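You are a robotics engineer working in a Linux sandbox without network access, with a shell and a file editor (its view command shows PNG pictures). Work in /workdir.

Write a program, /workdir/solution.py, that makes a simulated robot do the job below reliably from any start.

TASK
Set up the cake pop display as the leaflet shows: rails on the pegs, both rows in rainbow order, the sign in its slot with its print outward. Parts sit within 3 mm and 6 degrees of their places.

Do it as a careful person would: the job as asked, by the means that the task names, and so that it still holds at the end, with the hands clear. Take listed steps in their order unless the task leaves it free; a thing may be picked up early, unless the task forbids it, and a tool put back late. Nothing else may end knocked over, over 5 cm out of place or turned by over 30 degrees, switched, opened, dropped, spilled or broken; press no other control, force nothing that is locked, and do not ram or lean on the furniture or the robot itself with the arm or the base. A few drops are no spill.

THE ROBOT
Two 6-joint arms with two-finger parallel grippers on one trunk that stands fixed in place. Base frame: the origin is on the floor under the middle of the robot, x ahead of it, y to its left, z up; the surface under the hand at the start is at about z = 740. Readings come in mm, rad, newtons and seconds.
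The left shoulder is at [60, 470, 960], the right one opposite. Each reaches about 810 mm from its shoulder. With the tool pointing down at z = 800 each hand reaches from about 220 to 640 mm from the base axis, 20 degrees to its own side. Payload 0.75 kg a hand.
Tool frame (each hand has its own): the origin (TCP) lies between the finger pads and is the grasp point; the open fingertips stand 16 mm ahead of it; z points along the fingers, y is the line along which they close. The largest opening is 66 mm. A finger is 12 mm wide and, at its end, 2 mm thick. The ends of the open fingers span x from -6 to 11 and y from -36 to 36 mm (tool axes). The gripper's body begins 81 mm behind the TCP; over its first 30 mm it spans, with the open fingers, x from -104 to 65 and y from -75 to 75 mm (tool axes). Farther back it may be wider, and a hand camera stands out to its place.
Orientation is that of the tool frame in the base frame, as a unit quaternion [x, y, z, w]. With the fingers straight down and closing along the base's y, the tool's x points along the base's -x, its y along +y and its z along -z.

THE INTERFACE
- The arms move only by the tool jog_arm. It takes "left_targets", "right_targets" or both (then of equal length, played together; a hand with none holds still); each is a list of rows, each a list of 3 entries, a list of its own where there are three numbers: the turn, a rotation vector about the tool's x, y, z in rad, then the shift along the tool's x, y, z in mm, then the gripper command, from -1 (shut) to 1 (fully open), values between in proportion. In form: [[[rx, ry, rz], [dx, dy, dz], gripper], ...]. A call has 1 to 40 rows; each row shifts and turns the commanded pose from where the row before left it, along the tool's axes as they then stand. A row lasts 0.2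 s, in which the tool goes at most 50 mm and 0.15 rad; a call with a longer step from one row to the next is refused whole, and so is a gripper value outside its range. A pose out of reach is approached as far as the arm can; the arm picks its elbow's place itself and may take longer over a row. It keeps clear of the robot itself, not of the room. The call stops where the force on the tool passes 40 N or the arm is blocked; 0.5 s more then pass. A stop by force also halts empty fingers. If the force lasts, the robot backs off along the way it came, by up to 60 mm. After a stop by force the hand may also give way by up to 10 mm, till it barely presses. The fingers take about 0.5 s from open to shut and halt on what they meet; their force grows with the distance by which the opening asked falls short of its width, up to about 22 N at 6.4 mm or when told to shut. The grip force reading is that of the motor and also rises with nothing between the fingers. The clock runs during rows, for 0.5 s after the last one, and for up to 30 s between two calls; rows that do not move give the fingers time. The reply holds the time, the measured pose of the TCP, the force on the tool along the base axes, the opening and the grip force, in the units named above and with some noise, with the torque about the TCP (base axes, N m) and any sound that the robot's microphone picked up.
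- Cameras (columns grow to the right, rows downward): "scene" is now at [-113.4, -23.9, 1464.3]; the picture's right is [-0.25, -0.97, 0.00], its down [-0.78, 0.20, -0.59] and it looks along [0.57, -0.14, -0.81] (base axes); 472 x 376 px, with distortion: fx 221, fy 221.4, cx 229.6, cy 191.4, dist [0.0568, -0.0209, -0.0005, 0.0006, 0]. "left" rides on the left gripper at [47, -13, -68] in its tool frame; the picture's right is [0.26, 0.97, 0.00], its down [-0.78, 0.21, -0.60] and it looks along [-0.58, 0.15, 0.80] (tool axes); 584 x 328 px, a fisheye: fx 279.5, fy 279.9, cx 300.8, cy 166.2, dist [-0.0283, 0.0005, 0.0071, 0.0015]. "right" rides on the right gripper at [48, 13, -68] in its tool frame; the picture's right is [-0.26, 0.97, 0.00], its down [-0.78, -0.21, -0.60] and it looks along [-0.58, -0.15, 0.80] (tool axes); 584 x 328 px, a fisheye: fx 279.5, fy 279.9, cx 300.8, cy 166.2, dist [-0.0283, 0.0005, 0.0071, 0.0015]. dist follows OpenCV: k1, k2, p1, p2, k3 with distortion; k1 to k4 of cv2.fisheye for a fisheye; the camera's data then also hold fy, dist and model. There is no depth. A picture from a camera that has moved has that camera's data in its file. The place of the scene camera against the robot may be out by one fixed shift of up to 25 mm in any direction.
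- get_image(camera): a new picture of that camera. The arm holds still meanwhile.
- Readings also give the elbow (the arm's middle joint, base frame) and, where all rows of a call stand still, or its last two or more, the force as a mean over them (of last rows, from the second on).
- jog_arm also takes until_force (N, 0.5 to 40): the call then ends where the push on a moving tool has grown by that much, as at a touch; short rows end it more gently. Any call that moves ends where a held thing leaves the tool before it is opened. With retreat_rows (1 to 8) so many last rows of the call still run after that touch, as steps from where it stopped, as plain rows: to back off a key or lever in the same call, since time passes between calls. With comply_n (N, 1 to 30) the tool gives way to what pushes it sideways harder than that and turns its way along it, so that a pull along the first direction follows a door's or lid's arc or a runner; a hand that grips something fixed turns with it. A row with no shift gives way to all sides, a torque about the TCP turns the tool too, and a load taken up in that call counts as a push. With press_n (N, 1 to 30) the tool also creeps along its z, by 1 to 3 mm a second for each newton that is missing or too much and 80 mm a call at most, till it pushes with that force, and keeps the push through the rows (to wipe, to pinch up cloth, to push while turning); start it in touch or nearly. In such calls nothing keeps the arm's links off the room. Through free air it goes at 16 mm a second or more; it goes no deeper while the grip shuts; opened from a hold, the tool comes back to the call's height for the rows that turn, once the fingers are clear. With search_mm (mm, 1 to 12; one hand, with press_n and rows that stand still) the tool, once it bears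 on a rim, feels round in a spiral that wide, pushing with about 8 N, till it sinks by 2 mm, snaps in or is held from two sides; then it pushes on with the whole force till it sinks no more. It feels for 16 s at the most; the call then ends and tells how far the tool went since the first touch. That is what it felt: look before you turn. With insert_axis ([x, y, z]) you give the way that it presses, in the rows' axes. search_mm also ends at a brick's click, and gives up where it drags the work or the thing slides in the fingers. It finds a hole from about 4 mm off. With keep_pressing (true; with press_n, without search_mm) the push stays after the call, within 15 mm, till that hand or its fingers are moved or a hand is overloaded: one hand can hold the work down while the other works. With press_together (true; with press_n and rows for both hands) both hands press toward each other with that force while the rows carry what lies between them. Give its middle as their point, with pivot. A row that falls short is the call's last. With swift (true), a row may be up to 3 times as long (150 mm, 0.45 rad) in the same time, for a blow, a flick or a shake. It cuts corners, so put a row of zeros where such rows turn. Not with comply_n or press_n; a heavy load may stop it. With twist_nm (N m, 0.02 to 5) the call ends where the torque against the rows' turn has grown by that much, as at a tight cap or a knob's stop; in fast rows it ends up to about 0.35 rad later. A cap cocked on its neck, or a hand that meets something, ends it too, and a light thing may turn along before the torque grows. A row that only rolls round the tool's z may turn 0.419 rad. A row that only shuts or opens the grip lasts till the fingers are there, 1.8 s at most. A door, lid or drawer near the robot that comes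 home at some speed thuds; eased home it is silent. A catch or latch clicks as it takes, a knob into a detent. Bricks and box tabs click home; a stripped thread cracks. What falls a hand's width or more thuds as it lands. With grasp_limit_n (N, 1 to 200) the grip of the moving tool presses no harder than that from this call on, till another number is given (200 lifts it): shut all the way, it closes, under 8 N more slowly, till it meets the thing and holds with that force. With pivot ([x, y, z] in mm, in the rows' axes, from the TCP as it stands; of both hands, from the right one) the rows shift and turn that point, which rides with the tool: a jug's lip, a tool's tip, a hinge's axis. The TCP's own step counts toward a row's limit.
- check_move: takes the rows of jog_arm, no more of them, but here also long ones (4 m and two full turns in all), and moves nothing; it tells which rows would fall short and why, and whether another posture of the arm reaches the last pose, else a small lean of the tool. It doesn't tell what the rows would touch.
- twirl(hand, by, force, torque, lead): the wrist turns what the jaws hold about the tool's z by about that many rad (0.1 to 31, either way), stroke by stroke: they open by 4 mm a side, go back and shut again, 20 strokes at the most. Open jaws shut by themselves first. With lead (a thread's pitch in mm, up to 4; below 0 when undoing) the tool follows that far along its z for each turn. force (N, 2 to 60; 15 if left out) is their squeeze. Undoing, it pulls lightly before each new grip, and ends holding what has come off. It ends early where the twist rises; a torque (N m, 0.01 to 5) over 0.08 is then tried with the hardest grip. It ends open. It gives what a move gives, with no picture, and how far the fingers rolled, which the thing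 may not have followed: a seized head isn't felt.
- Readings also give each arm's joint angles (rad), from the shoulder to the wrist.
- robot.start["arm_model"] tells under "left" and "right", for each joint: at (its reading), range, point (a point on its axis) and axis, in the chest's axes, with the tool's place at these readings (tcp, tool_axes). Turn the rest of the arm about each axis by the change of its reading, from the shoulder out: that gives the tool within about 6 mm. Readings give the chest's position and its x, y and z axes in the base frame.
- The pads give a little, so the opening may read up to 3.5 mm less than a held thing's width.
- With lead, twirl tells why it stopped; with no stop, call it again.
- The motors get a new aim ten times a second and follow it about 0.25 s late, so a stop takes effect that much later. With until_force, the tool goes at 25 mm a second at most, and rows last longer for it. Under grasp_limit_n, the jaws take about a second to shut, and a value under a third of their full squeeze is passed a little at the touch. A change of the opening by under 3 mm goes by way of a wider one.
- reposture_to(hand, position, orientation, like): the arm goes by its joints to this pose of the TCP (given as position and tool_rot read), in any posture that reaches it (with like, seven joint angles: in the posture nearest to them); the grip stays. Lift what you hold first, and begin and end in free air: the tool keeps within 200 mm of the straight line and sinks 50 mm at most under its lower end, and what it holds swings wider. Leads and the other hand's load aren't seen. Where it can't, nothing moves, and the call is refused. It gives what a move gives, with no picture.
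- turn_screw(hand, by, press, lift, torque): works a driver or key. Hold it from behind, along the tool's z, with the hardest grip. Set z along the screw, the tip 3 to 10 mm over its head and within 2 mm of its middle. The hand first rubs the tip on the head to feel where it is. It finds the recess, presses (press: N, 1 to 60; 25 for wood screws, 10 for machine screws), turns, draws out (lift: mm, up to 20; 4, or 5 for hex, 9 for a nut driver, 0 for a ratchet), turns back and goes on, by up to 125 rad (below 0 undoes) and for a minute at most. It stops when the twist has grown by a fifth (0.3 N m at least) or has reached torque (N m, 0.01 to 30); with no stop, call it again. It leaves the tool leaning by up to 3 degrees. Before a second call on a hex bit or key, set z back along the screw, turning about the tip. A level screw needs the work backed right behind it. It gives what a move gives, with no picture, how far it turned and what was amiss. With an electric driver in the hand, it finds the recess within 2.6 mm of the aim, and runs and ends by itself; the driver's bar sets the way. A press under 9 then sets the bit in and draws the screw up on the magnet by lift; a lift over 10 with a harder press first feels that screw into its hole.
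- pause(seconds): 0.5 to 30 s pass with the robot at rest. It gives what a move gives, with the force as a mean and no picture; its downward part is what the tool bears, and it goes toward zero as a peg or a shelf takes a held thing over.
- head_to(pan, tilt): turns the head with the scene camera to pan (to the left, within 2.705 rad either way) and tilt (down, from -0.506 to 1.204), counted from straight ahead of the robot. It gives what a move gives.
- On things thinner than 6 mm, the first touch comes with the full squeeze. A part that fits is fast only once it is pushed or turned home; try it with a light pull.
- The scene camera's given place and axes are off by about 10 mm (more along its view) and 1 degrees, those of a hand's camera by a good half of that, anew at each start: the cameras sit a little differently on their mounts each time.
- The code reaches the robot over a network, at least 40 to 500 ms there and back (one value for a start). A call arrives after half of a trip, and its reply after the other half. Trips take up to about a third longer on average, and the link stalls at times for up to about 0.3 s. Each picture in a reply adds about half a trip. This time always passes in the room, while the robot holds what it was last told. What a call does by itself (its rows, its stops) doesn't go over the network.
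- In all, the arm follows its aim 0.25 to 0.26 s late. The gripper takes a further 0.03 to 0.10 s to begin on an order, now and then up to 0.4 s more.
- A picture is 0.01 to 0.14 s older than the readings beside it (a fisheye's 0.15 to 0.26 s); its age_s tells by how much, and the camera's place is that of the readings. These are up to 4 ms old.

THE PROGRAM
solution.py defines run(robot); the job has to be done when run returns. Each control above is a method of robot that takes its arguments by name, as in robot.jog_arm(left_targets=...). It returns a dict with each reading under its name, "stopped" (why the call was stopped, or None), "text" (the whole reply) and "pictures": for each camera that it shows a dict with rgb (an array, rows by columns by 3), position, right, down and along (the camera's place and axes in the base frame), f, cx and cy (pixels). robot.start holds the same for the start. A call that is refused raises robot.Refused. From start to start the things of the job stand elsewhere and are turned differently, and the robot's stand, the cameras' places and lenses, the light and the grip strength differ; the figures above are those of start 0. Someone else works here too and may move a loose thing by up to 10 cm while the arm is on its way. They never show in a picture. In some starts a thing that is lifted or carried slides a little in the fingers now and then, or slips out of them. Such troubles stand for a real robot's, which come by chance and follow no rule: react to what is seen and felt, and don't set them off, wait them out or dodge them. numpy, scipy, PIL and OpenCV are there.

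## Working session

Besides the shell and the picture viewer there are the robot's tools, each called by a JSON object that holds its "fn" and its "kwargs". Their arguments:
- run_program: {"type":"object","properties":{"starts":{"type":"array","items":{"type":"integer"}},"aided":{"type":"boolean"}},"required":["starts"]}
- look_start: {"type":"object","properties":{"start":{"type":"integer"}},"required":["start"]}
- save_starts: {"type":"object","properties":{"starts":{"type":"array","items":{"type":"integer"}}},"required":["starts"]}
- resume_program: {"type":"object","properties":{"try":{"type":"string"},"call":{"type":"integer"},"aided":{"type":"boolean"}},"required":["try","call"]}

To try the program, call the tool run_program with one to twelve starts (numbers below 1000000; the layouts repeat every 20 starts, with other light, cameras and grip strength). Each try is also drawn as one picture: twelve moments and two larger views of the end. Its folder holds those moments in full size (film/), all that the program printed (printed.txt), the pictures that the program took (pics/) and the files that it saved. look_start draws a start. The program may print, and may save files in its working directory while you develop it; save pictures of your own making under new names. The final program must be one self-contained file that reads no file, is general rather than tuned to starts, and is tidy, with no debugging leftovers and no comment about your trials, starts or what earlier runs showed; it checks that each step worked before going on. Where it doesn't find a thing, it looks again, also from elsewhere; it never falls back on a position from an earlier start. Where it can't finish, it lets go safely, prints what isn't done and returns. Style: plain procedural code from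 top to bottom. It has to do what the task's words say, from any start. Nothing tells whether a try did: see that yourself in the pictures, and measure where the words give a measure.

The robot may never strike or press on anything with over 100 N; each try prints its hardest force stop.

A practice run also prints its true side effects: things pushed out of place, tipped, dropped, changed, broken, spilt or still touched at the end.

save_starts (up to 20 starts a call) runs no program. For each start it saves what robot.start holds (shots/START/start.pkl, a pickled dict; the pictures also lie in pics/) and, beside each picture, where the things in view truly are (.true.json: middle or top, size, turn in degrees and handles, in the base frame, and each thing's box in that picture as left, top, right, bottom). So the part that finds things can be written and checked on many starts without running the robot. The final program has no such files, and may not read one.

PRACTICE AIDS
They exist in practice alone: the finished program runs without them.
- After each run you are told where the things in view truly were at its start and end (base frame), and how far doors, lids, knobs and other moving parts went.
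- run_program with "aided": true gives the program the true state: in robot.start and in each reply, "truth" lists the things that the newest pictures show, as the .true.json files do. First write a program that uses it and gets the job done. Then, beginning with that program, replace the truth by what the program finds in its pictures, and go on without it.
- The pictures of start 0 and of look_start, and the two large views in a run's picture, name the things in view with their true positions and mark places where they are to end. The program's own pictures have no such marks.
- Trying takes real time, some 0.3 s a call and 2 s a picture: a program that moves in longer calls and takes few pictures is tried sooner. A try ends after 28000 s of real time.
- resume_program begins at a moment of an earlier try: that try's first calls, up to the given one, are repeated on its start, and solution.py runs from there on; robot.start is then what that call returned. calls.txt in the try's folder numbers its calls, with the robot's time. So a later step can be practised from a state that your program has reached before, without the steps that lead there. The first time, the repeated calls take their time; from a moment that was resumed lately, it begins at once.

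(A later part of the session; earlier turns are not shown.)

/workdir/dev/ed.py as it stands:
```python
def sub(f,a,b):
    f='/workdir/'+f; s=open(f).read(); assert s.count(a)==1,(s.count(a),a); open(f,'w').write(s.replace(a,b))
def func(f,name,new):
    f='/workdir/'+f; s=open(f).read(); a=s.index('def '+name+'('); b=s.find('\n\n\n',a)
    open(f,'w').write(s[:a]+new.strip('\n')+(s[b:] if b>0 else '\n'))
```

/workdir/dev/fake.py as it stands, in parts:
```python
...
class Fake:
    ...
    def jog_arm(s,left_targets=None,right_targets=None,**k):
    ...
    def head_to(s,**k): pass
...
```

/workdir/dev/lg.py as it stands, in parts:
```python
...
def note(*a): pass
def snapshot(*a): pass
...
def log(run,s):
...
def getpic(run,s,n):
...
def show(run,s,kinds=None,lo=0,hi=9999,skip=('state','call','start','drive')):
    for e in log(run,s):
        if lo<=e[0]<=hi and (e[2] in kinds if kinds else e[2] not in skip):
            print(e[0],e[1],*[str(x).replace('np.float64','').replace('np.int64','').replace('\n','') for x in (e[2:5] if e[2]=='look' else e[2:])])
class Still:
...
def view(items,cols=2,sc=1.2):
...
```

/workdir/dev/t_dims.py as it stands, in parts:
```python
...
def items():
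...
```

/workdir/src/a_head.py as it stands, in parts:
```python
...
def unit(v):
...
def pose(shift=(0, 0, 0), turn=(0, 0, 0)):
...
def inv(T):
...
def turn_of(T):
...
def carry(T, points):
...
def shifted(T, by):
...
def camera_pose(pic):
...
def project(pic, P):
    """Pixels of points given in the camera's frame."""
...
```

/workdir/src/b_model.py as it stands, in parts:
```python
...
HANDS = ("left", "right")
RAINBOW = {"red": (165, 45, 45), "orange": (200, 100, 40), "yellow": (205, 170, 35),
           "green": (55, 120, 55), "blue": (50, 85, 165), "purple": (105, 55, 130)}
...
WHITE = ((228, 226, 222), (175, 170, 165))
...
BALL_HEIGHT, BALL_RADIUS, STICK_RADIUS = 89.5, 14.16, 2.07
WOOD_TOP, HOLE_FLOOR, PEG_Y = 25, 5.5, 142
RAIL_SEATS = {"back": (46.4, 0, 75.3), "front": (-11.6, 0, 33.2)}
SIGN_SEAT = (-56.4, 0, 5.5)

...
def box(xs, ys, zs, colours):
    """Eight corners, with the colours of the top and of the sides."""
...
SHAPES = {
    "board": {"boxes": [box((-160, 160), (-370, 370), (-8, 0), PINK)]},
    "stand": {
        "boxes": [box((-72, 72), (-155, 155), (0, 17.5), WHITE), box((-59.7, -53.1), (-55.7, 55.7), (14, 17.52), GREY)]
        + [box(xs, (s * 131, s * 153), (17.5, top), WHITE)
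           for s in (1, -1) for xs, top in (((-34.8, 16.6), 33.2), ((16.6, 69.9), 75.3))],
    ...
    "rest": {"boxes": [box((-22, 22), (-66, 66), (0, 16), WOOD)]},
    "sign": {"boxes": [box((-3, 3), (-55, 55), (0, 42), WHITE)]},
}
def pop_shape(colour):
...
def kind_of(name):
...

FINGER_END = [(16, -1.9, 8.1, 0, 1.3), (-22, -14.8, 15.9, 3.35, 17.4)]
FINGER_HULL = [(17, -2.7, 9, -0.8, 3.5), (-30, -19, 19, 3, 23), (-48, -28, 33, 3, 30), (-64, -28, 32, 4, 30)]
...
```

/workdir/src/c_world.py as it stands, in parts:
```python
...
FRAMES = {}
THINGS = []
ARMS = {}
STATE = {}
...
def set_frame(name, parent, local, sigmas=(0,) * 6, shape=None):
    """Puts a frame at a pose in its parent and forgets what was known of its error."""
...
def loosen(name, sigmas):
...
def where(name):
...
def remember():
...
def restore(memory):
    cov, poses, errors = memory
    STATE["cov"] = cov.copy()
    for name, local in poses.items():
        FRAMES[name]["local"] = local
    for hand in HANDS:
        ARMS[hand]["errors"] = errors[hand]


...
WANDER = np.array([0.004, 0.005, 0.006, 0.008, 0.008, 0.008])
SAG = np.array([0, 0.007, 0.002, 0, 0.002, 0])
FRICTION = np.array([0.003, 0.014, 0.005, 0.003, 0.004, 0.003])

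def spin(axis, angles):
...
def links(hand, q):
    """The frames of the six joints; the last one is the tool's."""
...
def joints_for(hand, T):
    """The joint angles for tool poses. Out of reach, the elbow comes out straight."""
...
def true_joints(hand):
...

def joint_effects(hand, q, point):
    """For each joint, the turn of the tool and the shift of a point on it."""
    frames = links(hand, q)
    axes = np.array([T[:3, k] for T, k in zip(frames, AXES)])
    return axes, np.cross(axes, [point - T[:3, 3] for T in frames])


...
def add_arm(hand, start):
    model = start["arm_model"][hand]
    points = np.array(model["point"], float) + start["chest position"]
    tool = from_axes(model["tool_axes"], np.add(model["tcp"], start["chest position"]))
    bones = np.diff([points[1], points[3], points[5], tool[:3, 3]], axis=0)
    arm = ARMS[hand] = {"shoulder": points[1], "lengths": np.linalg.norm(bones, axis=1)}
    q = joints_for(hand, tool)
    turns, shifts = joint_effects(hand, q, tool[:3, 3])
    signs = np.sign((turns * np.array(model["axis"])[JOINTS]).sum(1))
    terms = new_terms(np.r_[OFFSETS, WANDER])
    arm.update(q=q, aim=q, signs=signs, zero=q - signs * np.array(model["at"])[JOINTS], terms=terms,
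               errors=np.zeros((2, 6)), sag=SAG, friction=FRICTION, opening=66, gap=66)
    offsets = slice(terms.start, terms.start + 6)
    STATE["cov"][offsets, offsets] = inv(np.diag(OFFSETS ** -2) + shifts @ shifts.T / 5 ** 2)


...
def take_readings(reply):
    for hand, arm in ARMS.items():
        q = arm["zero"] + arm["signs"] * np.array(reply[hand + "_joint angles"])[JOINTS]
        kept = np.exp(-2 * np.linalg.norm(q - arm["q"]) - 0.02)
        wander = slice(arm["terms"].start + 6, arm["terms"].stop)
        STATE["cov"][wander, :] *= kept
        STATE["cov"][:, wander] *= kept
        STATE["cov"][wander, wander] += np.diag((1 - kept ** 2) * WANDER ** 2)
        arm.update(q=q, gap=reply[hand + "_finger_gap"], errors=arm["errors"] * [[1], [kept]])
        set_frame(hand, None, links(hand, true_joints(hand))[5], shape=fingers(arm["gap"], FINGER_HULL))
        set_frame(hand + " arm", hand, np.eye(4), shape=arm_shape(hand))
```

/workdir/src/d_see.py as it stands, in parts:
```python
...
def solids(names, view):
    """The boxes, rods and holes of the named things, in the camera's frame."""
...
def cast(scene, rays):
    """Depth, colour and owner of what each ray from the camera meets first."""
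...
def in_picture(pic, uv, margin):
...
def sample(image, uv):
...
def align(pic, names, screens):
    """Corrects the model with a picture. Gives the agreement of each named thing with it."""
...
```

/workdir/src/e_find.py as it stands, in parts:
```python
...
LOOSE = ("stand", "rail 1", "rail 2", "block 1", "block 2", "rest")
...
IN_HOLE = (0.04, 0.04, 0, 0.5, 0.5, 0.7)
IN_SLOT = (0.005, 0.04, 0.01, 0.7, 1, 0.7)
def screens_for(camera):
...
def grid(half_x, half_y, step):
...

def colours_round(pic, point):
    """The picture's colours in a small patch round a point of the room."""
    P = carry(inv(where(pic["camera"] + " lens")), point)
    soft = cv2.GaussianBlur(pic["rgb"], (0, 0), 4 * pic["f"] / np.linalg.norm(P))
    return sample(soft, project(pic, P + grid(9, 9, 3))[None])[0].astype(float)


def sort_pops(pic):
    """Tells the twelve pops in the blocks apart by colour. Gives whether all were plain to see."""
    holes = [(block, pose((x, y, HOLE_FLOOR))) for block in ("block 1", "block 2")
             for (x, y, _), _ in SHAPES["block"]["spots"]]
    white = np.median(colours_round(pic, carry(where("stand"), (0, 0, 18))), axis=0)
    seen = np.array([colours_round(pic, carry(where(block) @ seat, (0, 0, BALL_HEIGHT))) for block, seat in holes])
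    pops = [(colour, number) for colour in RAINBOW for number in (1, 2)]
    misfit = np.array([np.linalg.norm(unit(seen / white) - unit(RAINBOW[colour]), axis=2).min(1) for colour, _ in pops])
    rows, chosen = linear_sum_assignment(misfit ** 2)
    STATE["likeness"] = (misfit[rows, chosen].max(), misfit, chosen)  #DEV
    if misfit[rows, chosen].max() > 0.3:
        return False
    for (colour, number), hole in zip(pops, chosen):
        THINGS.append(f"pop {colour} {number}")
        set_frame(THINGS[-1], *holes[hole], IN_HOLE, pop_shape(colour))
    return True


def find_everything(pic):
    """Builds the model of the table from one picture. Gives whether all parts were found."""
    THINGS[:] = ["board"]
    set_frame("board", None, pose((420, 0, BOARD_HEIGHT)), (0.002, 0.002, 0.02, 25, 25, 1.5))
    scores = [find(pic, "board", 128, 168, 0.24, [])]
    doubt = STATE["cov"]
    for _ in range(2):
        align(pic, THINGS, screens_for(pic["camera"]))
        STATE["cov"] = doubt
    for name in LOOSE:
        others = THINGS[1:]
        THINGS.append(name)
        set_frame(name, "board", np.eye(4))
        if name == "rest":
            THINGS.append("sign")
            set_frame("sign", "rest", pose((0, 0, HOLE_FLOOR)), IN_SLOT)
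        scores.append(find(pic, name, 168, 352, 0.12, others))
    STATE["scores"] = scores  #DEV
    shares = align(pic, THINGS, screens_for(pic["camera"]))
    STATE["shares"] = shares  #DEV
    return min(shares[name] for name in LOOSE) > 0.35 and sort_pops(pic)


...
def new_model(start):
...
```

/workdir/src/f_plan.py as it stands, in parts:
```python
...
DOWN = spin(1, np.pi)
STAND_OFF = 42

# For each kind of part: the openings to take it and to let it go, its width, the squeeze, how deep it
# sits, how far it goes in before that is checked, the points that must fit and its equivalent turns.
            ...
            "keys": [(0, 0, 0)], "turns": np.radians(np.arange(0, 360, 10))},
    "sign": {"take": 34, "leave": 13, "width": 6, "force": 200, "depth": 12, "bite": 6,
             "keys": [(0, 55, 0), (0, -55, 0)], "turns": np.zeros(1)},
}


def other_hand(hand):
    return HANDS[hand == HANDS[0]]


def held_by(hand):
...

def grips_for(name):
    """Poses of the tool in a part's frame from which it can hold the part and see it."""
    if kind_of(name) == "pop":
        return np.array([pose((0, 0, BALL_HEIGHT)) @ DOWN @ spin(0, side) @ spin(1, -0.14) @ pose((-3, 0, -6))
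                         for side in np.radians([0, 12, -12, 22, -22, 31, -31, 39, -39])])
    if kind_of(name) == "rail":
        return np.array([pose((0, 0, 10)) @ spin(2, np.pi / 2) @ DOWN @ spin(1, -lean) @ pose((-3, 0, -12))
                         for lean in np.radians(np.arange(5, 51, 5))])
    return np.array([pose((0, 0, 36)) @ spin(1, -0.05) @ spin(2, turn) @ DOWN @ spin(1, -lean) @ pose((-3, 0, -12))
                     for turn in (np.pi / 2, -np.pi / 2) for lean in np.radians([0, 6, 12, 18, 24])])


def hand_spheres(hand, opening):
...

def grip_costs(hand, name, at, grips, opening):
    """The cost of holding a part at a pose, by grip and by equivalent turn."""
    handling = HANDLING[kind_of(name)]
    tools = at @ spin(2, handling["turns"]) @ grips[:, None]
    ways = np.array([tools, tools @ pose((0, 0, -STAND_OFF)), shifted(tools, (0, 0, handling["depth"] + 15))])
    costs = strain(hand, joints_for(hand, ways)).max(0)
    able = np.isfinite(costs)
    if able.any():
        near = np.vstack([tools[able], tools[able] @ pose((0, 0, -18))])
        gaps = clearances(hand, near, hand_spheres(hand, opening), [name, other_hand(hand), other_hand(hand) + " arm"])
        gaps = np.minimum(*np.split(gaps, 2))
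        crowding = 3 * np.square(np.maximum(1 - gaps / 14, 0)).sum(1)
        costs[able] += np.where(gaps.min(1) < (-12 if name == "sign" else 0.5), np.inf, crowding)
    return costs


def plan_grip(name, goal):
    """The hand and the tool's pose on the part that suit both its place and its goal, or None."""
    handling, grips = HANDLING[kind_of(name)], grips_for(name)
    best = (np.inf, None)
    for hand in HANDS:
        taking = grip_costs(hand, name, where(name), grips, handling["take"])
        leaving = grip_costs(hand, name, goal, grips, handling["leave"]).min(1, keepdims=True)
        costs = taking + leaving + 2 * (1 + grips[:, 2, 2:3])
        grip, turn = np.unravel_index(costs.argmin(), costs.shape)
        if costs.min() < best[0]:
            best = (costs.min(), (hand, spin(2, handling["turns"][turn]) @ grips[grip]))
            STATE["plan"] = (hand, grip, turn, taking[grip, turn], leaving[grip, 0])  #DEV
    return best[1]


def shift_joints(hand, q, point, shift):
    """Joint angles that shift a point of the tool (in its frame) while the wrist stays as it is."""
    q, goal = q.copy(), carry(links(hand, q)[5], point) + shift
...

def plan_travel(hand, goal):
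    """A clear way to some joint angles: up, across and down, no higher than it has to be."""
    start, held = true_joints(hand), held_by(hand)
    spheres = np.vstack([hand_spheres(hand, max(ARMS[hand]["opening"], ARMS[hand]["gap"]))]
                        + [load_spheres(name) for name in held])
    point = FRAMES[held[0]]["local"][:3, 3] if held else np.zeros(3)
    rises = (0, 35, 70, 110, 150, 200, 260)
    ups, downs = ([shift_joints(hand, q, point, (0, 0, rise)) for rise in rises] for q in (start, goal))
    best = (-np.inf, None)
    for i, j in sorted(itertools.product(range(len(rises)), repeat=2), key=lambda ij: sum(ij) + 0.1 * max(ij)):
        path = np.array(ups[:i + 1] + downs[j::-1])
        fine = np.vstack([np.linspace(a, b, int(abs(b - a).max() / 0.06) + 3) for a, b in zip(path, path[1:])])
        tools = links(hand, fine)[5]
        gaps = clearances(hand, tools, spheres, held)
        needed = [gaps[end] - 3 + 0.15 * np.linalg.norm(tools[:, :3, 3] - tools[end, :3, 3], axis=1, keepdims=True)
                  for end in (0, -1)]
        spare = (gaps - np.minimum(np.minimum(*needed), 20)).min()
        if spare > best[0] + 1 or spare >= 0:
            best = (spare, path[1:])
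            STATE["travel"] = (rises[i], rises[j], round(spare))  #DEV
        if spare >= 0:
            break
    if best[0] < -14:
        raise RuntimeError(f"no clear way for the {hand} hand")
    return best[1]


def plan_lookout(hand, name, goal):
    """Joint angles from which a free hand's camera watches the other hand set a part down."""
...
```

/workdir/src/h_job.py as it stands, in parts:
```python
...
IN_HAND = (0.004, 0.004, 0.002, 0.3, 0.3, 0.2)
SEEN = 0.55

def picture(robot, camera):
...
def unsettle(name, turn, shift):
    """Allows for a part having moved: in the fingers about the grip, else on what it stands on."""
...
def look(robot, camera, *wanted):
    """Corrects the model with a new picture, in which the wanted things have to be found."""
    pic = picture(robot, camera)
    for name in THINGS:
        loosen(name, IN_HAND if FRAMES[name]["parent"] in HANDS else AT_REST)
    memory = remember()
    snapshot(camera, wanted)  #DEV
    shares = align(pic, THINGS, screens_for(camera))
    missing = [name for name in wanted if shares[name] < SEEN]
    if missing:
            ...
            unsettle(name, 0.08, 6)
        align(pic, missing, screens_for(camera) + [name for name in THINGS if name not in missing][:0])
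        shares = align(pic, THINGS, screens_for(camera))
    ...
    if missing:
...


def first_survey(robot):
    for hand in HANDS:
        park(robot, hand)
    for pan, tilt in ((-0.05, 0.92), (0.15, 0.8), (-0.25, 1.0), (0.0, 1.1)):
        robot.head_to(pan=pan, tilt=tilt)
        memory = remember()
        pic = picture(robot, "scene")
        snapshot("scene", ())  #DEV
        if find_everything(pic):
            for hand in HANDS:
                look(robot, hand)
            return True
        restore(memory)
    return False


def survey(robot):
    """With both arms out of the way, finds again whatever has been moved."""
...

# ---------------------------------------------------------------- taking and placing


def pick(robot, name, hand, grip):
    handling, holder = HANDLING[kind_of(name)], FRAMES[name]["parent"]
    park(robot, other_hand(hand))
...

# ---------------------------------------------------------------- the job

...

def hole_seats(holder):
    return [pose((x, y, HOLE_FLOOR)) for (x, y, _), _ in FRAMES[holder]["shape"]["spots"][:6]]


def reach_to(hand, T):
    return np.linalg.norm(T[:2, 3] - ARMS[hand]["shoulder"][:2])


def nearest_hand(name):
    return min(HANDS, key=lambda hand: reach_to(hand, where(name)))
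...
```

```bash
cd /workdir; cp -r src tmp/src_v1; cat > src/g_move.py <<'E'


# ---------------------------------------------------------------- moving

SAG = np.array([0, 0.014, 0, 0, 0.001, 0])
STILL = np.array([0.0007, 0.0015, 0.002, 0.002, 0.002, 0.002])


def send(robot, hand, aims, **options):
    """Sends joint aims, one a row."""
    arm = ARMS[hand]
    for first in range(0, len(aims), 40):
        part = np.vstack([arm["aim"], aims[first:first + 40]])
        tools = links(hand, part)[5]
        rows = [[turn_of(step).tolist(), step[:3, 3].tolist(), arm["opening"] / 33 - 1]
                for step in inv(tools[:-1]) @ tools[1:]]
        reply = robot.jog_arm(**{hand + "_targets": rows}, **options)
        arm["aim"] = part[-1]
        take_readings(reply)
        if reply["stopped"]:
            arm["aim"] = arm["q"] + lead_for(hand, arm["q"], np.zeros(6))
            raise RuntimeError(f"the {hand} arm stopped: {reply['stopped']}")


def paced(hand, aims, pace):
    """Cuts a line of joint aims into rows that start and end gently."""
    tools = links(hand, aims)[5]
    steps = inv(tools[:-1]) @ tools[1:]
    sizes = np.maximum(np.linalg.norm(steps[:, :3, 3], axis=1) / 47,
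                       Rotation.from_matrix(steps[:, :3, :3]).magnitude() / 0.14)
    along = np.r_[0, np.cumsum(sizes + 1e-9)]
    for count in itertools.count(1):
        k = np.arange(count)
        rows = np.minimum(np.minimum(0.45 * (k + 1), 0.08 * 2.2 ** np.minimum(k[::-1], 5)), pace)
        if rows.sum() >= along[-1]:
            break
    marks = np.cumsum(rows) * along[-1] / rows.sum()
    return np.column_stack([np.interp(marks, along, column) for column in aims.T])


def lead_for(hand, q, way):
    """How far the aim has to lead joints that go this way. The shoulder's load grows with the reach."""
    lead = way * ARMS[hand]["friction"] - SAG
    lead[1] += (0.01 * way[1] - 0.026) * (reach_to(hand, links(hand, q)[5]) / 600 - 1)
    return lead


def drive(robot, hand, path, pace=1.0, in_air=True):
    """Follows true joint angles. What is missed in free air corrects the next aims."""
    arm = ARMS[hand]
    path = np.vstack([arm["q"], path - arm["errors"].sum(0)])
    aims = [arm["aim"]]
    for a, b in zip(path, path[1:]):
        way = np.sign(b - a) * (abs(b - a) > STILL)
        aims += list(np.linspace(a + lead_for(hand, a, way), b + lead_for(hand, b, way), 16))
    send(robot, hand, paced(hand, np.array(aims), pace))
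    note("drive", hand, path[0], path[-1], arm["q"], arm["aim"], way, in_air, SAG, arm["friction"])  #DEV
    if in_air:
        miss = np.clip(arm["q"] - path[-1], -0.03, 0.03)
        arm["aim"] = arm["aim"] + 0.35 * miss
        arm["friction"] = np.clip(arm["friction"] - 0.06 * way * miss, 0.6 * FRICTION, 2 * FRICTION)


def glide(robot, hand, goal, pace=0.4, in_air=True):
    """A short straight move of the tool."""
    start = where(hand)
    step = inv(start) @ goal
    path = joints_for(hand, np.array([start @ pose(part * step[:3, 3], part * turn_of(step)) for part in (0.5, 1)]))
    if path[:, 2].min() - ARMS[hand]["errors"][0, 2] < 0.15:
        raise RuntimeError(f"out of the {hand} hand's reach")
    drive(robot, hand, path, pace, in_air)


def nudge(robot, hand, point, shift, in_air=True):
    """A fine shift of a point on the tool. The wrist, whose joints stick and jump, is left alone."""
    drive(robot, hand, shift_joints(hand, true_joints(hand), point, shift), 0.4, in_air)


def travel(robot, hand, goal):
    if abs(goal - true_joints(hand)).max() > 0.06:
        drive(robot, hand, plan_travel(hand, goal))


def set_opening(robot, hand, opening, **options):
    ARMS[hand]["opening"] = opening
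    send(robot, hand, np.array([ARMS[hand]["aim"]] * 2), **options)


def park(robot, hand):
    """Takes a hand to its side of the board, from where its camera sees the whole job."""
    side = 1 if hand == "left" else -1
    if not held_by(hand):
        ARMS[hand]["opening"] = 66
    goal = np.array([-0.85 * side, -0.35, 1.9, 0, 1.25, 0]) + ARMS[hand]["errors"].sum(0)
    if THINGS:
        travel(robot, hand, goal)
    else:
        drive(robot, hand, goal)
E
cd dev; python - <<'E'
exec(open('ed.py').read())
sub('src/c_world.py','''SAG = np.array([0, 0.007, 0.002, 0, 0.002, 0])
FRICTION = np.array([0.003, 0.014, 0.005, 0.003, 0.004, 0.003])''','''FRICTION = np.array([0.003, 0.017, 0.007, 0.005, 0.0035, 0.004])''')
sub('src/c_world.py','errors=np.zeros((2, 6)), sag=SAG, friction','errors=np.zeros((2, 6)), friction')
sub('src/c_world.py','''        kept = np.exp(''','''        tcp = links(hand, q)[5][:3, 3]
        q += np.linalg.pinv(joint_effects(hand, q, tcp)[1].T) @ np.clip(reply[hand + "_position"] - tcp, -1, 1)
        kept = np.exp(''')
sub('src/c_world.py','''def joint_effects(''','''def reach_to(hand, T):
    return np.linalg.norm(T[:2, 3] - ARMS[hand]["shoulder"][:2])


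def joint_effects(''')
sub('src/h_job.py','''def reach_to(hand, T):
    return np.linalg.norm(T[:2, 3] - ARMS[hand]["shoulder"][:2])


''','')
sub('src/b_model.py','''    "sign": {"boxes": [box((-3, 3), (-55, 55), (0, 42), WHITE)]},''','''    "sign": {
        "boxes": [box((-3, 3), (-55, 55), (0, 40), (WHITE[0], (205, 175, 168)))]
        + [box((-3.05, -2.9), word, (19.6, 32.8), PRINT) for word in ((9.7, -17.8), (-22, -50.5))]},''')
sub('src/b_model.py','''BLACK = ''','''PRINT = ((135, 90, 115),) * 2
BLACK = ''')
sub('src/b_model.py','SIGN_SEAT = (-56.4, 0, 5.5)','SIGN_SEAT = (-56.4, 0, 7.5)')
s=open('/workdir/src/f_plan.py').read()
a=s.index('# For each kind of part');b=s.index('def other_hand')
s=s[:a]+'''PAD = (3, 0, 10)

# For each kind of part: the openings to take it and to let it go, the least gap round the hand, its width,
# the squeeze, how deep it sits, how far it goes in before that is checked, how far it is left to drop,
# the height from which its place is checked, the points that must fit and its equivalent turns.
HANDLING = {
    "rail": {"take": (54, 44, 37, 32), "leave": 42, "gap": -5, "width": 28, "force": 200,
             "depth": 16, "bite": 7, "drop": 1, "over": 55,
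             "keys": [(0, PEG_Y, 0), (0, -PEG_Y, 0)], "turns": np.radians([0, 180])},
    "pop": {"take": (52, 42), "leave": 40, "gap": 0.5, "width": 28, "force": 8,
            "depth": 19.5, "bite": 7, "drop": 1.5, "over": 80,
            "keys": [(0, 0, 0)], "turns": np.radians(np.arange(0, 360, 10))},
    "sign": {"take": (34, 18), "leave": 13, "gap": -12, "width": 6, "force": 200,
             "depth": 10, "bite": 5, "drop": 5, "over": 35,
             "keys": [(0, 55, 0), (0, -55, 0)], "turns": np.zeros(1)},
}


'''+s[b:]
s=s.replace('STAND_OFF = 42\n\nPAD','STAND_OFF = 42\nPAD')
open('/workdir/src/f_plan.py','w').write(s)
func('src/f_plan.py','grips_for','''
def grips_for(name):
    """Poses of the tool in a part's frame from which it can hold the part and see it."""
    if kind_of(name) == "pop":
        return np.array([pose((0, 0, BALL_HEIGHT)) @ DOWN @ spin(0, side) @ spin(1, -0.14) @ pose((-3, 0, -6))
                         for side in np.radians([0, 12, -12, 22, -22, 31, -31, 39, -39])])
    if kind_of(name) == "rail":
        return np.array([pose((0, 0, z)) @ spin(2, np.pi / 2) @ DOWN @ spin(1, -lean) @ pose((-3, 0, -12))
                         for z in (11, 19) for lean in np.radians(np.arange(5, 61, 5))])
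    return np.array([pose((0, 0, 35)) @ spin(2, turn) @ DOWN @ spin(1, -lean) @ pose((-3, 0, -12))
                     for turn in (np.pi / 2, -np.pi / 2) for lean in np.radians(np.arange(0, 37, 6))])
''')
sub('src/f_plan.py','''        crowding = 3 * np.square(np.maximum(1 - gaps / 14, 0)).sum(1)
        costs[able] += np.where(gaps.min(1) < (-12 if name == "sign" else 0.5), np.inf, crowding)
''','''        costs[able] += np.where(gaps.min(1) < handling["gap"], np.inf, crowding(gaps).sum(1))
''')
sub('src/f_plan.py','''def grip_costs(''','''def crowding(gap):
    return 3 * np.square(np.maximum(1 - gap / 14, 0))


def grip_costs(''')
func('src/f_plan.py','plan_grip','''
def plan_grip(name, goal):
    """The hand, its pose on the part and its opening that suit both the part's place and its goal, or None."""
    handling, grips = HANDLING[kind_of(name)], grips_for(name)
    slanted_or_shallow = 2 * grips[:, 2, 2] + 0.2 * (grips @ np.r_[PAD, 1])[:, 2]
    best = (np.inf, None)
    for hand in HANDS:
        leaving = grip_costs(hand, name, goal, grips, handling["leave"]).min(1) + slanted_or_shallow
        for opening in handling["take"]:
            costs = grip_costs(hand, name, where(name), grips, opening) + leaving[:, None]
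            costs += crowding((opening - handling["width"]) / 2)
            grip, turn = np.unravel_index(costs.argmin(), costs.shape)
            if costs.min() < best[0]:
                best = (costs.min(), (hand, spin(2, handling["turns"][turn]) @ grips[grip], opening))
                STATE["plan"] = (hand, grip, turn, opening, round(costs.min() - slanted_or_shallow.min(), 1))  #DEV
    return best[1]
''')
sub('src/f_plan.py','''def plan_travel(''','''def let_down(hand, q, point, height):
    """Joint angles that take a point of the tool to a height by the shoulder alone."""
    q = q.copy()
    for _ in range(2):
        at = carry(links(hand, q)[5], point)
        q[1] += (height - at[2]) / joint_effects(hand, q, at)[1][1, 2]
    return q


def plan_travel(''')
s=open('/workdir/src/h_job.py').read()
a=s.index('def pick(');b=s.index('# ---------------------------------------------------------------- the job')
s=s[:a]+'''def close_in(robot, hand, name, grip, within):
    """Takes the open fingers to a pose on a part and corrects them till a picture shows them there."""
    glide(robot, hand, where(name) @ grip)
    seen = False
    for attempt in range(14):
        miss = carry(where(name) @ grip, PAD) - carry(where(hand), PAD)
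        note("grip miss", miss.round(1))  #DEV
        if np.linalg.norm(miss @ where(hand)[:3, :3] / within) > 1 + 0.1 * attempt:
            nudge(robot, hand, PAD, miss)
            seen = False
        elif seen:
            return
        else:
            look(robot, hand, name)
            seen = True
    raise RuntimeError(f"the fingers don't get round {name}")


def pick(robot, name, hand, grip, opening):
    handling = HANDLING[kind_of(name)]
    park(robot, other_hand(hand))
    ARMS[hand]["opening"] = opening
    travel(robot, hand, joints_for(hand, where(name) @ grip @ pose((0, 0, -STAND_OFF))))
    look(robot, hand, name)
    if opening - handling["width"] < 20:
        close_in(robot, hand, name, grip @ pose((0, 0, -26)), (4, (opening - handling["width"]) / 7, 4))
    else:
        glide(robot, hand, where(name) @ grip @ pose((0, 0, -26)))
    close_in(robot, hand, name, grip, (2, 2, 2))
    before = inv(where(hand)) @ where(name)
    set_opening(robot, hand, 0, grasp_limit_n=handling["force"])
    note("gap", ARMS[hand]["gap"])  #DEV
    if not holds(hand, name):
        let_go(robot, hand, opening)
        raise RuntimeError(f"{name} is not in the fingers")
    set_frame(name, hand, shifted(before, (0, -carry(before @ grip, PAD)[1], 0)))
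    unsettle(name, 0.04, 1.5)
    glide(robot, hand, shifted(where(hand), (0, 0, handling["depth"] + 15)), in_air=False)


def holds(hand, name):
    return -4.5 < ARMS[hand]["gap"] - HANDLING[kind_of(name)]["width"] < 4


def let_go(robot, hand, opening):
    set_opening(robot, hand, opening)
    nudge(robot, hand, PAD, -STAND_OFF * where(hand)[:3, 2])


def misses(name, goal, at=None):
    """How far the points of a part that must fit are from their goals."""
    keys = HANDLING[kind_of(name)]["keys"]
    return carry(goal, keys) - carry(where(name) if at is None else at, keys)


def watch(robot, name, holder, cameras):
    if not holds(FRAMES[name]["parent"], name):
        raise RuntimeError(f"{name} has slipped out")
    for camera in cameras:
        look(robot, camera, *([name, holder] if camera == cameras[0] else []))


def line_up(robot, name, holder, mouth, cameras):
    """Brings a held part to rest where the shoulder alone will let it down into the mouth of its seat."""
    frame, hand = FRAMES[name], FRAMES[name]["parent"]
    seen = True
    for attempt in range(30):
        goal, foot, slack = where(holder) @ mouth, frame["local"][:3, 3], 1 + 0.04 * attempt
        q = let_down(hand, true_joints(hand), foot, goal[2, 3])
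        landing, height = links(hand, q)[5] @ frame["local"], where(name)[2, 3] - goal[2, 3]
        miss = misses(name, goal, landing)
        skew, lean = miss - miss.mean(0), np.linalg.norm(goal[:3, 2] - landing[:3, 2])
        note("line", attempt, np.r_[miss.mean(0)[:2], height].round(1), skew[0].round(1), round(lean, 3))  #DEV
        if lean > 0.03 * slack or (abs(skew) > np.array((0.6, 0.6, 1.2)) * slack).any():
            q = joints_for(hand, goal @ inv(frame["local"]))
        elif np.linalg.norm(miss.mean(0)) > 0.65 * slack or abs(height - HOVER) > 2.5:
            q = shift_joints(hand, q, foot, miss.mean(0))
        elif seen:
            return
        else:
            watch(robot, name, holder, cameras)
            seen = True
            continue
        if q[2] - ARMS[hand]["errors"][0, 2] < 0.15:
            break
        drive(robot, hand, let_down(hand, q, foot, goal[2, 3] + HOVER), 0.4)
        seen = False
    raise RuntimeError(f"{name} could not be lined up")


def place(robot, name, holder, seat):
    frame, handling = FRAMES[name], HANDLING[kind_of(name)]
    hand, mouth = frame["parent"], shifted(seat, (0, 0, handling["depth"]))
    costs = grip_costs(hand, name, where(holder) @ seat, inv(frame["local"])[None], handling["leave"])[0]
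    if not np.isfinite(costs.min()):
        raise RuntimeError(f"the place of {name} is out of reach")
    set_frame(name, hand, frame["local"] @ spin(2, -handling["turns"][costs.argmin()]))
    unsettle(name, 0.04, 1.5)
    if name == "sign":
        mouth = mouth @ spin(1, -0.05)  # this keeps the gripper's body off the front row
    near = shifted(mouth, (0, 0, 14))
    q = joints_for(hand, where(holder) @ near @ inv(frame["local"]))
    travel(robot, hand, shift_joints(hand, q, frame["local"][:3, 3], (0, 0, handling["over"])))
    cameras = [hand]
    if kind_of(name) != "pop":
        lookout = plan_lookout(other_hand(hand), name, where(holder) @ mouth)
        if lookout is not None:
            ARMS[other_hand(hand)]["opening"] = 16
            travel(robot, other_hand(hand), lookout)
        cameras.insert(0, other_hand(hand))
    watch(robot, name, holder, cameras)
    travel(robot, hand, joints_for(hand, where(holder) @ near @ inv(frame["local"])))
    for attempt in range(7):
        watch(robot, name, holder, cameras)
        line_up(robot, name, holder, mouth, cameras)
        foot, level = frame["local"][:3, 3], (where(holder) @ mouth)[2, 3]
        drive(robot, hand, let_down(hand, true_joints(hand), foot, level - handling["bite"]), 0.3, in_air=False)
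        unsettle(name, 0.02, 1)
        watch(robot, name, holder, cameras)
        miss = misses(name, where(holder) @ mouth)
        note("bite", miss.round(1))  #DEV
        if miss[:, 2].min() > 0.45 * handling["bite"] and abs(miss[:, :2]).max() < 2:
            break
        drive(robot, hand, let_down(hand, true_joints(hand), foot, level + HOVER + 2), 0.4, in_air=False)
        unsettle(name, 0.02, 1)
    else:
        raise RuntimeError(f"{name} does not go in")
    rest = misses(name, where(holder) @ seat).mean(0) + (0, 0, handling["drop"])
    if rest[2] < -2:
        nudge(robot, hand, PAD, rest, in_air=False)
    unsettle(name, 0.02, 1)  #DEV
    look(robot, cameras[0])  #DEV
    note("down", misses(name, where(holder) @ seat).round(1))  #DEV
    set_frame(name, holder, seat, IN_HOLE if kind_of(name) == "pop" else IN_SLOT)
    loosen(name, (0, 0, 0, 0, 0, 3))
    let_go(robot, hand, handling["leave"])
    look(robot, cameras[0], name)
    note("seated", misses(name, where(holder) @ seat).round(1), turn_of(frame["local"]).round(3))  #DEV


'''+s[b:]
s=s.replace('taking and placing\n\n','taking and placing\n\nHOVER = 5\n\n').replace('SEEN = 0.55','SEEN = 0.45')
s=s.replace(' + [name for name in THINGS if name not in missing][:0]','')
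open('/workdir/src/h_job.py','w').write(s)
E
python -c "
exec(open('lg.py').read())
view([(7,5,128),(7,3,16),(7,3,97),(7,3,5),(7,3,6),(7,3,187)],2,1.3)
for s in (1,2,3,5,7,10):
  print(s,[ (e[0],e[3][0],[int(100*e[5][k]) for k in LOOSE],sorted(int(100*v) for k,v in e[5].items() if 'pop' in k)[:3]) for e in log(7,s) if e[2]=='look' and not e[4]][:2],[ (e[0],e[4]) for e in log(7,s) if e[2] in('missing','survey')])
" | sed 's/np.float64//g'
```

```text
1 [(5, 'l', [86, 90, 91, 50, 94, 50], [50, 50, 55]), (6, 'r', [79, 91, 88, 89, 50, 83], [50, 68, 70])] [(8, {'rail 2': (0.01)}), (10, {'stand': (0.81), 'rail 1': (0.76), 'rail 2': (0.02), 'block 1': (0.95), 'block 2': (0.92), 'rest': (0.88)}), (13, {'stand': (0.81), 'rail 1': (0.91), 'rail 2': (0.91), 'block 1': (0.95), 'block 2': (0.89), 'rest': (0.88)})]
2 [(5, 'l', [93, 88, 90, 50, 87, 50], [50, 50, 50]), (6, 'r', [75, 93, 88, 83, 50, 50], [50, 61, 66])] [(168, {'pop green 2': (0.79), 'rail 1': (0.53)})]
3 [(5, 'l', [89, 85, 89, 50, 85, 50], [50, 50, 50]), (6, 'r', [77, 93, 95, 84, 57, 83], [50, 50, 50])] [(121, {'rail 1': (0.9), 'stand': (0.53)}), (124, {'stand': (0.14), 'block 1': (0.9), 'block 2': (0.74), 'rest': (0.9)})]
5 [(5, 'l', [92, 90, 91, 49, 95, 50], [50, 50, 50]), (6, 'r', [79, 92, 89, 89, 50, 62], [50, 50, 68])] [(128, {'sign': (0.31), 'stand': (0.77)}), (131, {'stand': (0.75), 'block 1': (0.89), 'block 2': (0.8), 'rest': (0.85)}), (136, {'sign': (0.19), 'stand': (0.79)}), (139, {'stand': (0.71), 'block 1': (0.89), 'block 2': (0.77), 'rest': (0.91)})]
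7 [(5, 'l', [92, 85, 91, 50, 94, 50], [50, 61, 63]), (6, 'r', [85, 93, 90, 95, 50, 78], [50, 72, 73])] [(8, {'rail 2': (0.01)}), (10, {'stand': (0.84), 'rail 1': (0.91), 'rail 2': (0.12), 'block 1': (0.94), 'block 2': (0.91), 'rest': (0.9)}), (13, {'stand': (0.84), 'rail 1': (0.91), 'rail 2': (0.91), 'block 1': (0.94), 'block 2': (0.91), 'rest': (0.9)})]
10 [(5, 'l', [90, 88, 90, 50, 88, 50], [50, 50, 51]), (6, 'r', [79, 93, 90, 93, 50, 75], [50, 50, 66])] [(24, {'rail 2': (0.77), 'stand': (0.54)}), (27, {'rail 2': (0.79), 'stand': (0.55)}), (30, {'stand': (0.83), 'rail 1': (0.89), 'block 1': (0.93), 'block 2': (0.8), 'rest': (0.74)}), (147, {'sign': (0.54), 'stand': (0.75)}), (150, {'stand': (0.65), 'block 1': (0.93), 'block 2': (0.89), 'rest': (0.72)})]
```

View /workdir/tmp/m.png

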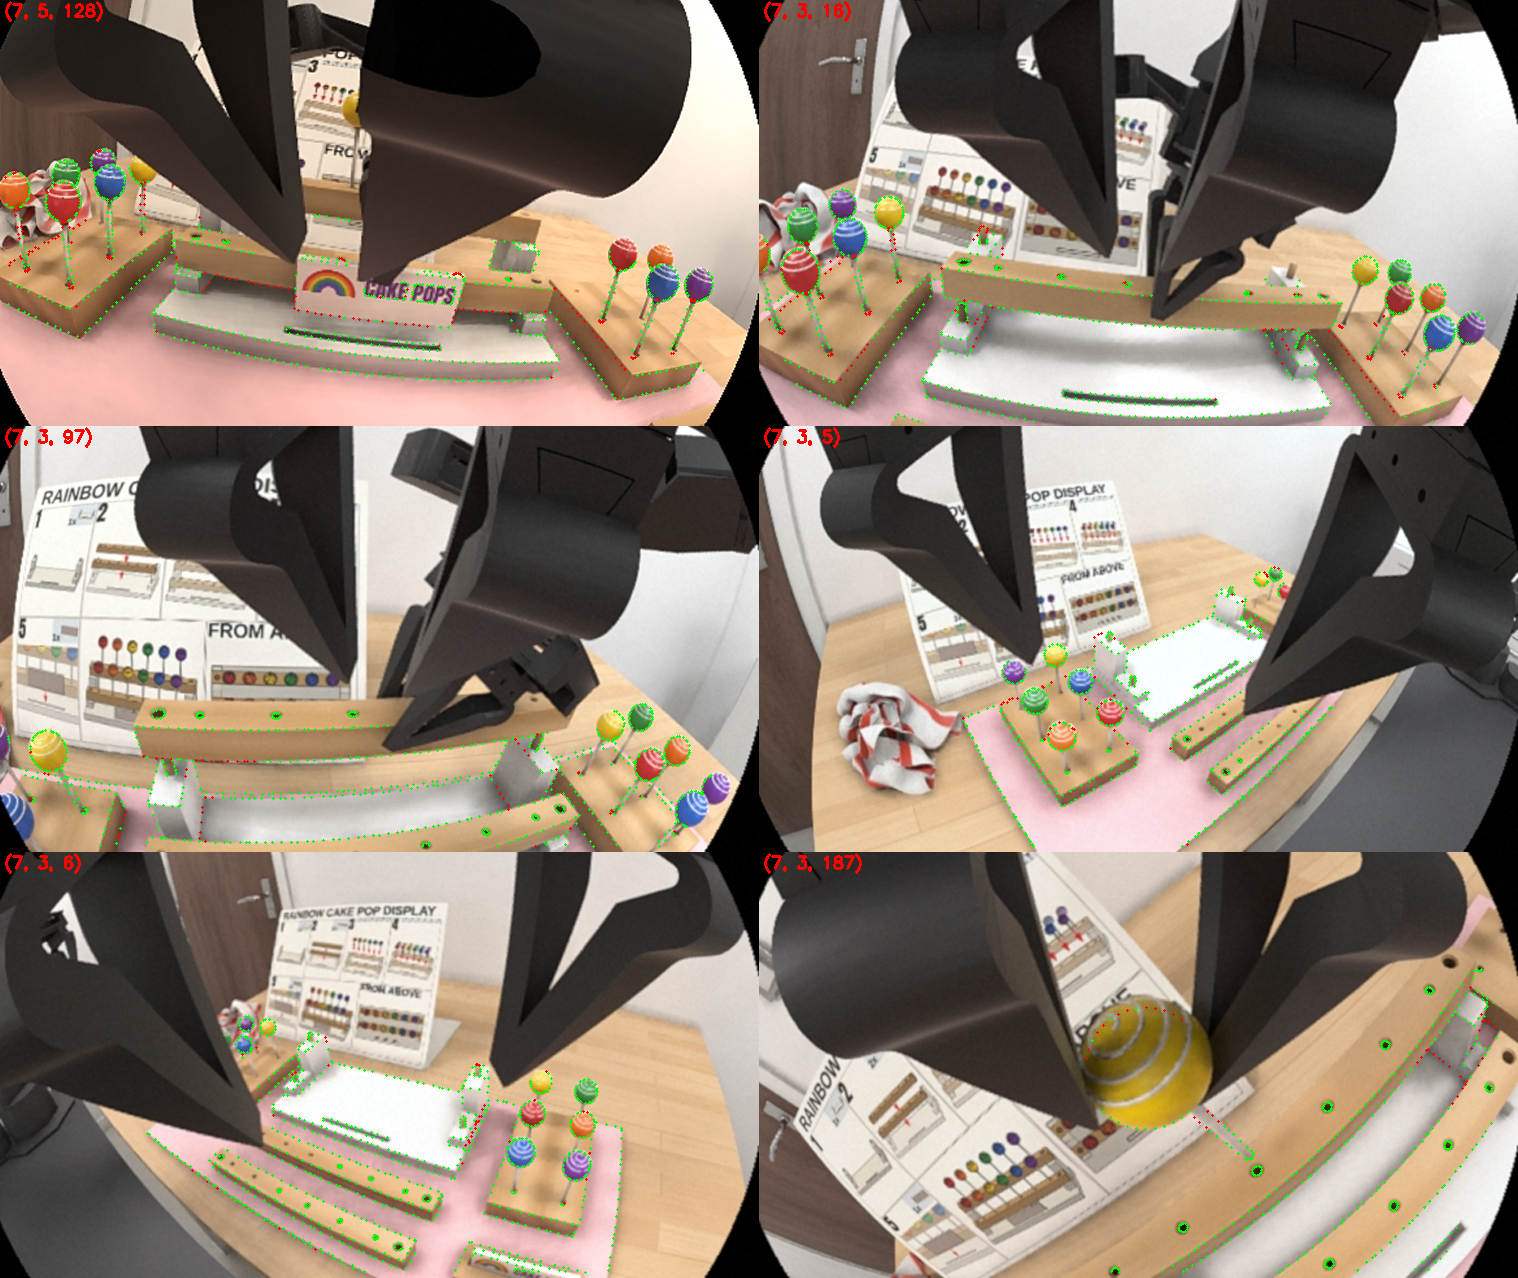

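```bash
cd /workdir/dev; python - <<'E'
exec(open('ed.py').read())
func('src/e_find.py','colours_round','''
def ball_colour(pic, centre):
    """The most vivid colour round a point of the room, as a unit vector; zero where it can't be seen."""
    view = where(pic["camera"] + " lens")
    P = carry(inv(view), centre)
    hidden = cast(solids(screens_for(pic["camera"]), view), unit(P)[None])[0][0] < np.linalg.norm(P)
    if hidden or not in_picture(pic, project(pic, P), 4):
        return np.zeros(3)
    soft = cv2.GaussianBlur(pic["rgb"], (0, 0), 3 * pic["f"] / np.linalg.norm(P))
    colours = unit(sample(soft, project(pic, P + grid(6, 6, 2))[None])[0])
    return unit(np.median(colours[np.argsort(colours.sum(1))[:30]], axis=0))
''')
func('src/e_find.py','sort_pops','''
def sort_pops(pics):
    """Tells the twelve pops in the blocks apart by colour. Gives whether all were plain to see."""
    holes = [(block, seat) for block in ("block 1", "block 2") for seat in hole_seats(block)]
    seen = unit([sum(ball_colour(pic, carry(where(block) @ seat, (0, 0, BALL_HEIGHT))) for pic in pics)
                 for block, seat in holes])
    pops = [(colour, number) for colour in RAINBOW for number in (1, 2)]
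    misfit = np.array([np.linalg.norm(seen - unit(RAINBOW[colour]), axis=1) for colour, _ in pops])
    rows, chosen = linear_sum_assignment(misfit ** 2)
    STATE["likeness"] = (misfit[rows, chosen].max(), misfit, chosen, seen[chosen])  #DEV
    if misfit[rows, chosen].max() > 0.3:
        return False
    for (colour, number), hole in zip(pops, chosen):
        THINGS.append(f"pop {colour} {number}")
        set_frame(THINGS[-1], *holes[hole], IN_HOLE, pop_shape(colour))
    return True
''')
sub('src/h_job.py','''def hole_seats(holder):
    return [pose((x, y, HOLE_FLOOR)) for (x, y, _), _ in FRAMES[holder]["shape"]["spots"][:6]]


''','')
sub('src/b_model.py','''FINGER_END =''','''def hole_seats(holder):
    """The poses of pops in a rail or a block, from left to right."""
    return [pose((x, y, HOLE_FLOOR)) for (x, y, _), _ in SHAPES[kind_of(holder)]["spots"][:6]]


FINGER_END =''')
sub('src/e_find.py','> 0.35 and sort_pops(pic)','> 0.35')
func('src/h_job.py','first_survey','''
def first_survey(robot):
    for hand in HANDS:
        park(robot, hand)
    for pan, tilt in ((-0.05, 0.92), (0.15, 0.8), (-0.25, 1.0), (0.0, 1.1)):
        robot.head_to(pan=pan, tilt=tilt)
        memory = remember()
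        pics = [picture(robot, camera) for camera in CAMERAS]
        snapshot("right", ())  #DEV
        if find_everything(pics[0]):
            align_all(pics[1:])
            if sort_pops(pics):
                align_all(pics[1:])
                return True
        restore(memory)
    return False
''')
sub('src/h_job.py','def first_survey','''def align_all(pics):
    return [align(pic, THINGS, screens_for(pic["camera"])) for pic in pics]


def first_survey''')
sub('src/b_model.py','RAINBOW = {','CAMERAS = ("scene",) + HANDS\nRAINBOW = {')
sub('src/c_world.py','''    STATE["cov"] = cov.copy()''','''    STATE["cov"] = np.pad(cov, (0, len(STATE["cov"]) - len(cov)))''')
E
cat > t_sort.py <<'E'
exec(open('lg.py').read())
import re
S=[]
for d in sorted(glob.glob('/workdir/runs/0*')):
    run,s=map(int,re.findall(r'(\d+)_.*start(\d+)',os.path.basename(d))[0])
    if run not in map(int,sys.argv[1:]): continue
    new_model(log(run,s)[0][3])
    take_readings([e for e in log(run,s) if e[2]=='call'][1][5])
    pics=[getpic(run,s,n) for n in (4,5,6)];FRAMES['scene']['local']=camera_pose(pics[0])
    ok=find_everything(pics[0]);align_all(pics[1:]);ok2=sort_pops(pics)
    l=STATE['likeness'];print(run,s,ok,ok2,'%.2f'%l[0],np.sort(l[2].reshape(6,2)).ravel());S.append(l[3].reshape(6,2,3))
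print(np.mean(S,(0,2))*np.linalg.norm(list(RAINBOW.values()),axis=1)[:,None])
E
python t_sort.py 6 7
```

```text
6 1 True True 0.26 [ 3  6  2  7  5 10  4  9  1  8  0 11]
6 10 True True 0.20 [ 3  6  2  7  5 10  4  9  1  8  0 11]
6 5 True True 0.23 [ 3  6  2  7  5 10  4  9  1  8  0 11]
6 7 True True 0.20 [ 3  6  2  7  5 10  4  9  1  8  0 11]
7 1 True True 0.27 [ 3  6  2  7  5 10  4  9  1  8  0 11]
7 10 True True 0.22 [ 3  6  2  7  5 10  4  9  1  8  0 11]
7 2 True True 0.24 [ 3  6  2  7  5 10  4  9  1  8  0 11]
7 3 True True 0.28 [ 3  6  2  7  5 10  4  9  1  8  0 11]
7 5 True True 0.23 [ 3  6  2  7  5 10  4  9  1  8  0 11]
7 7 True True 0.21 [ 3  6  2  7  5 10  4  9  1  8  0 11]
[[150.08  68.16  63.58]
 [185.32 110.85  69.95]
 [199.67 167.06  65.74]
 [ 69.66 106.81  64.55]
 [ 80.77  98.15 144.04]
 [107.01  74.28 118.06]]
```

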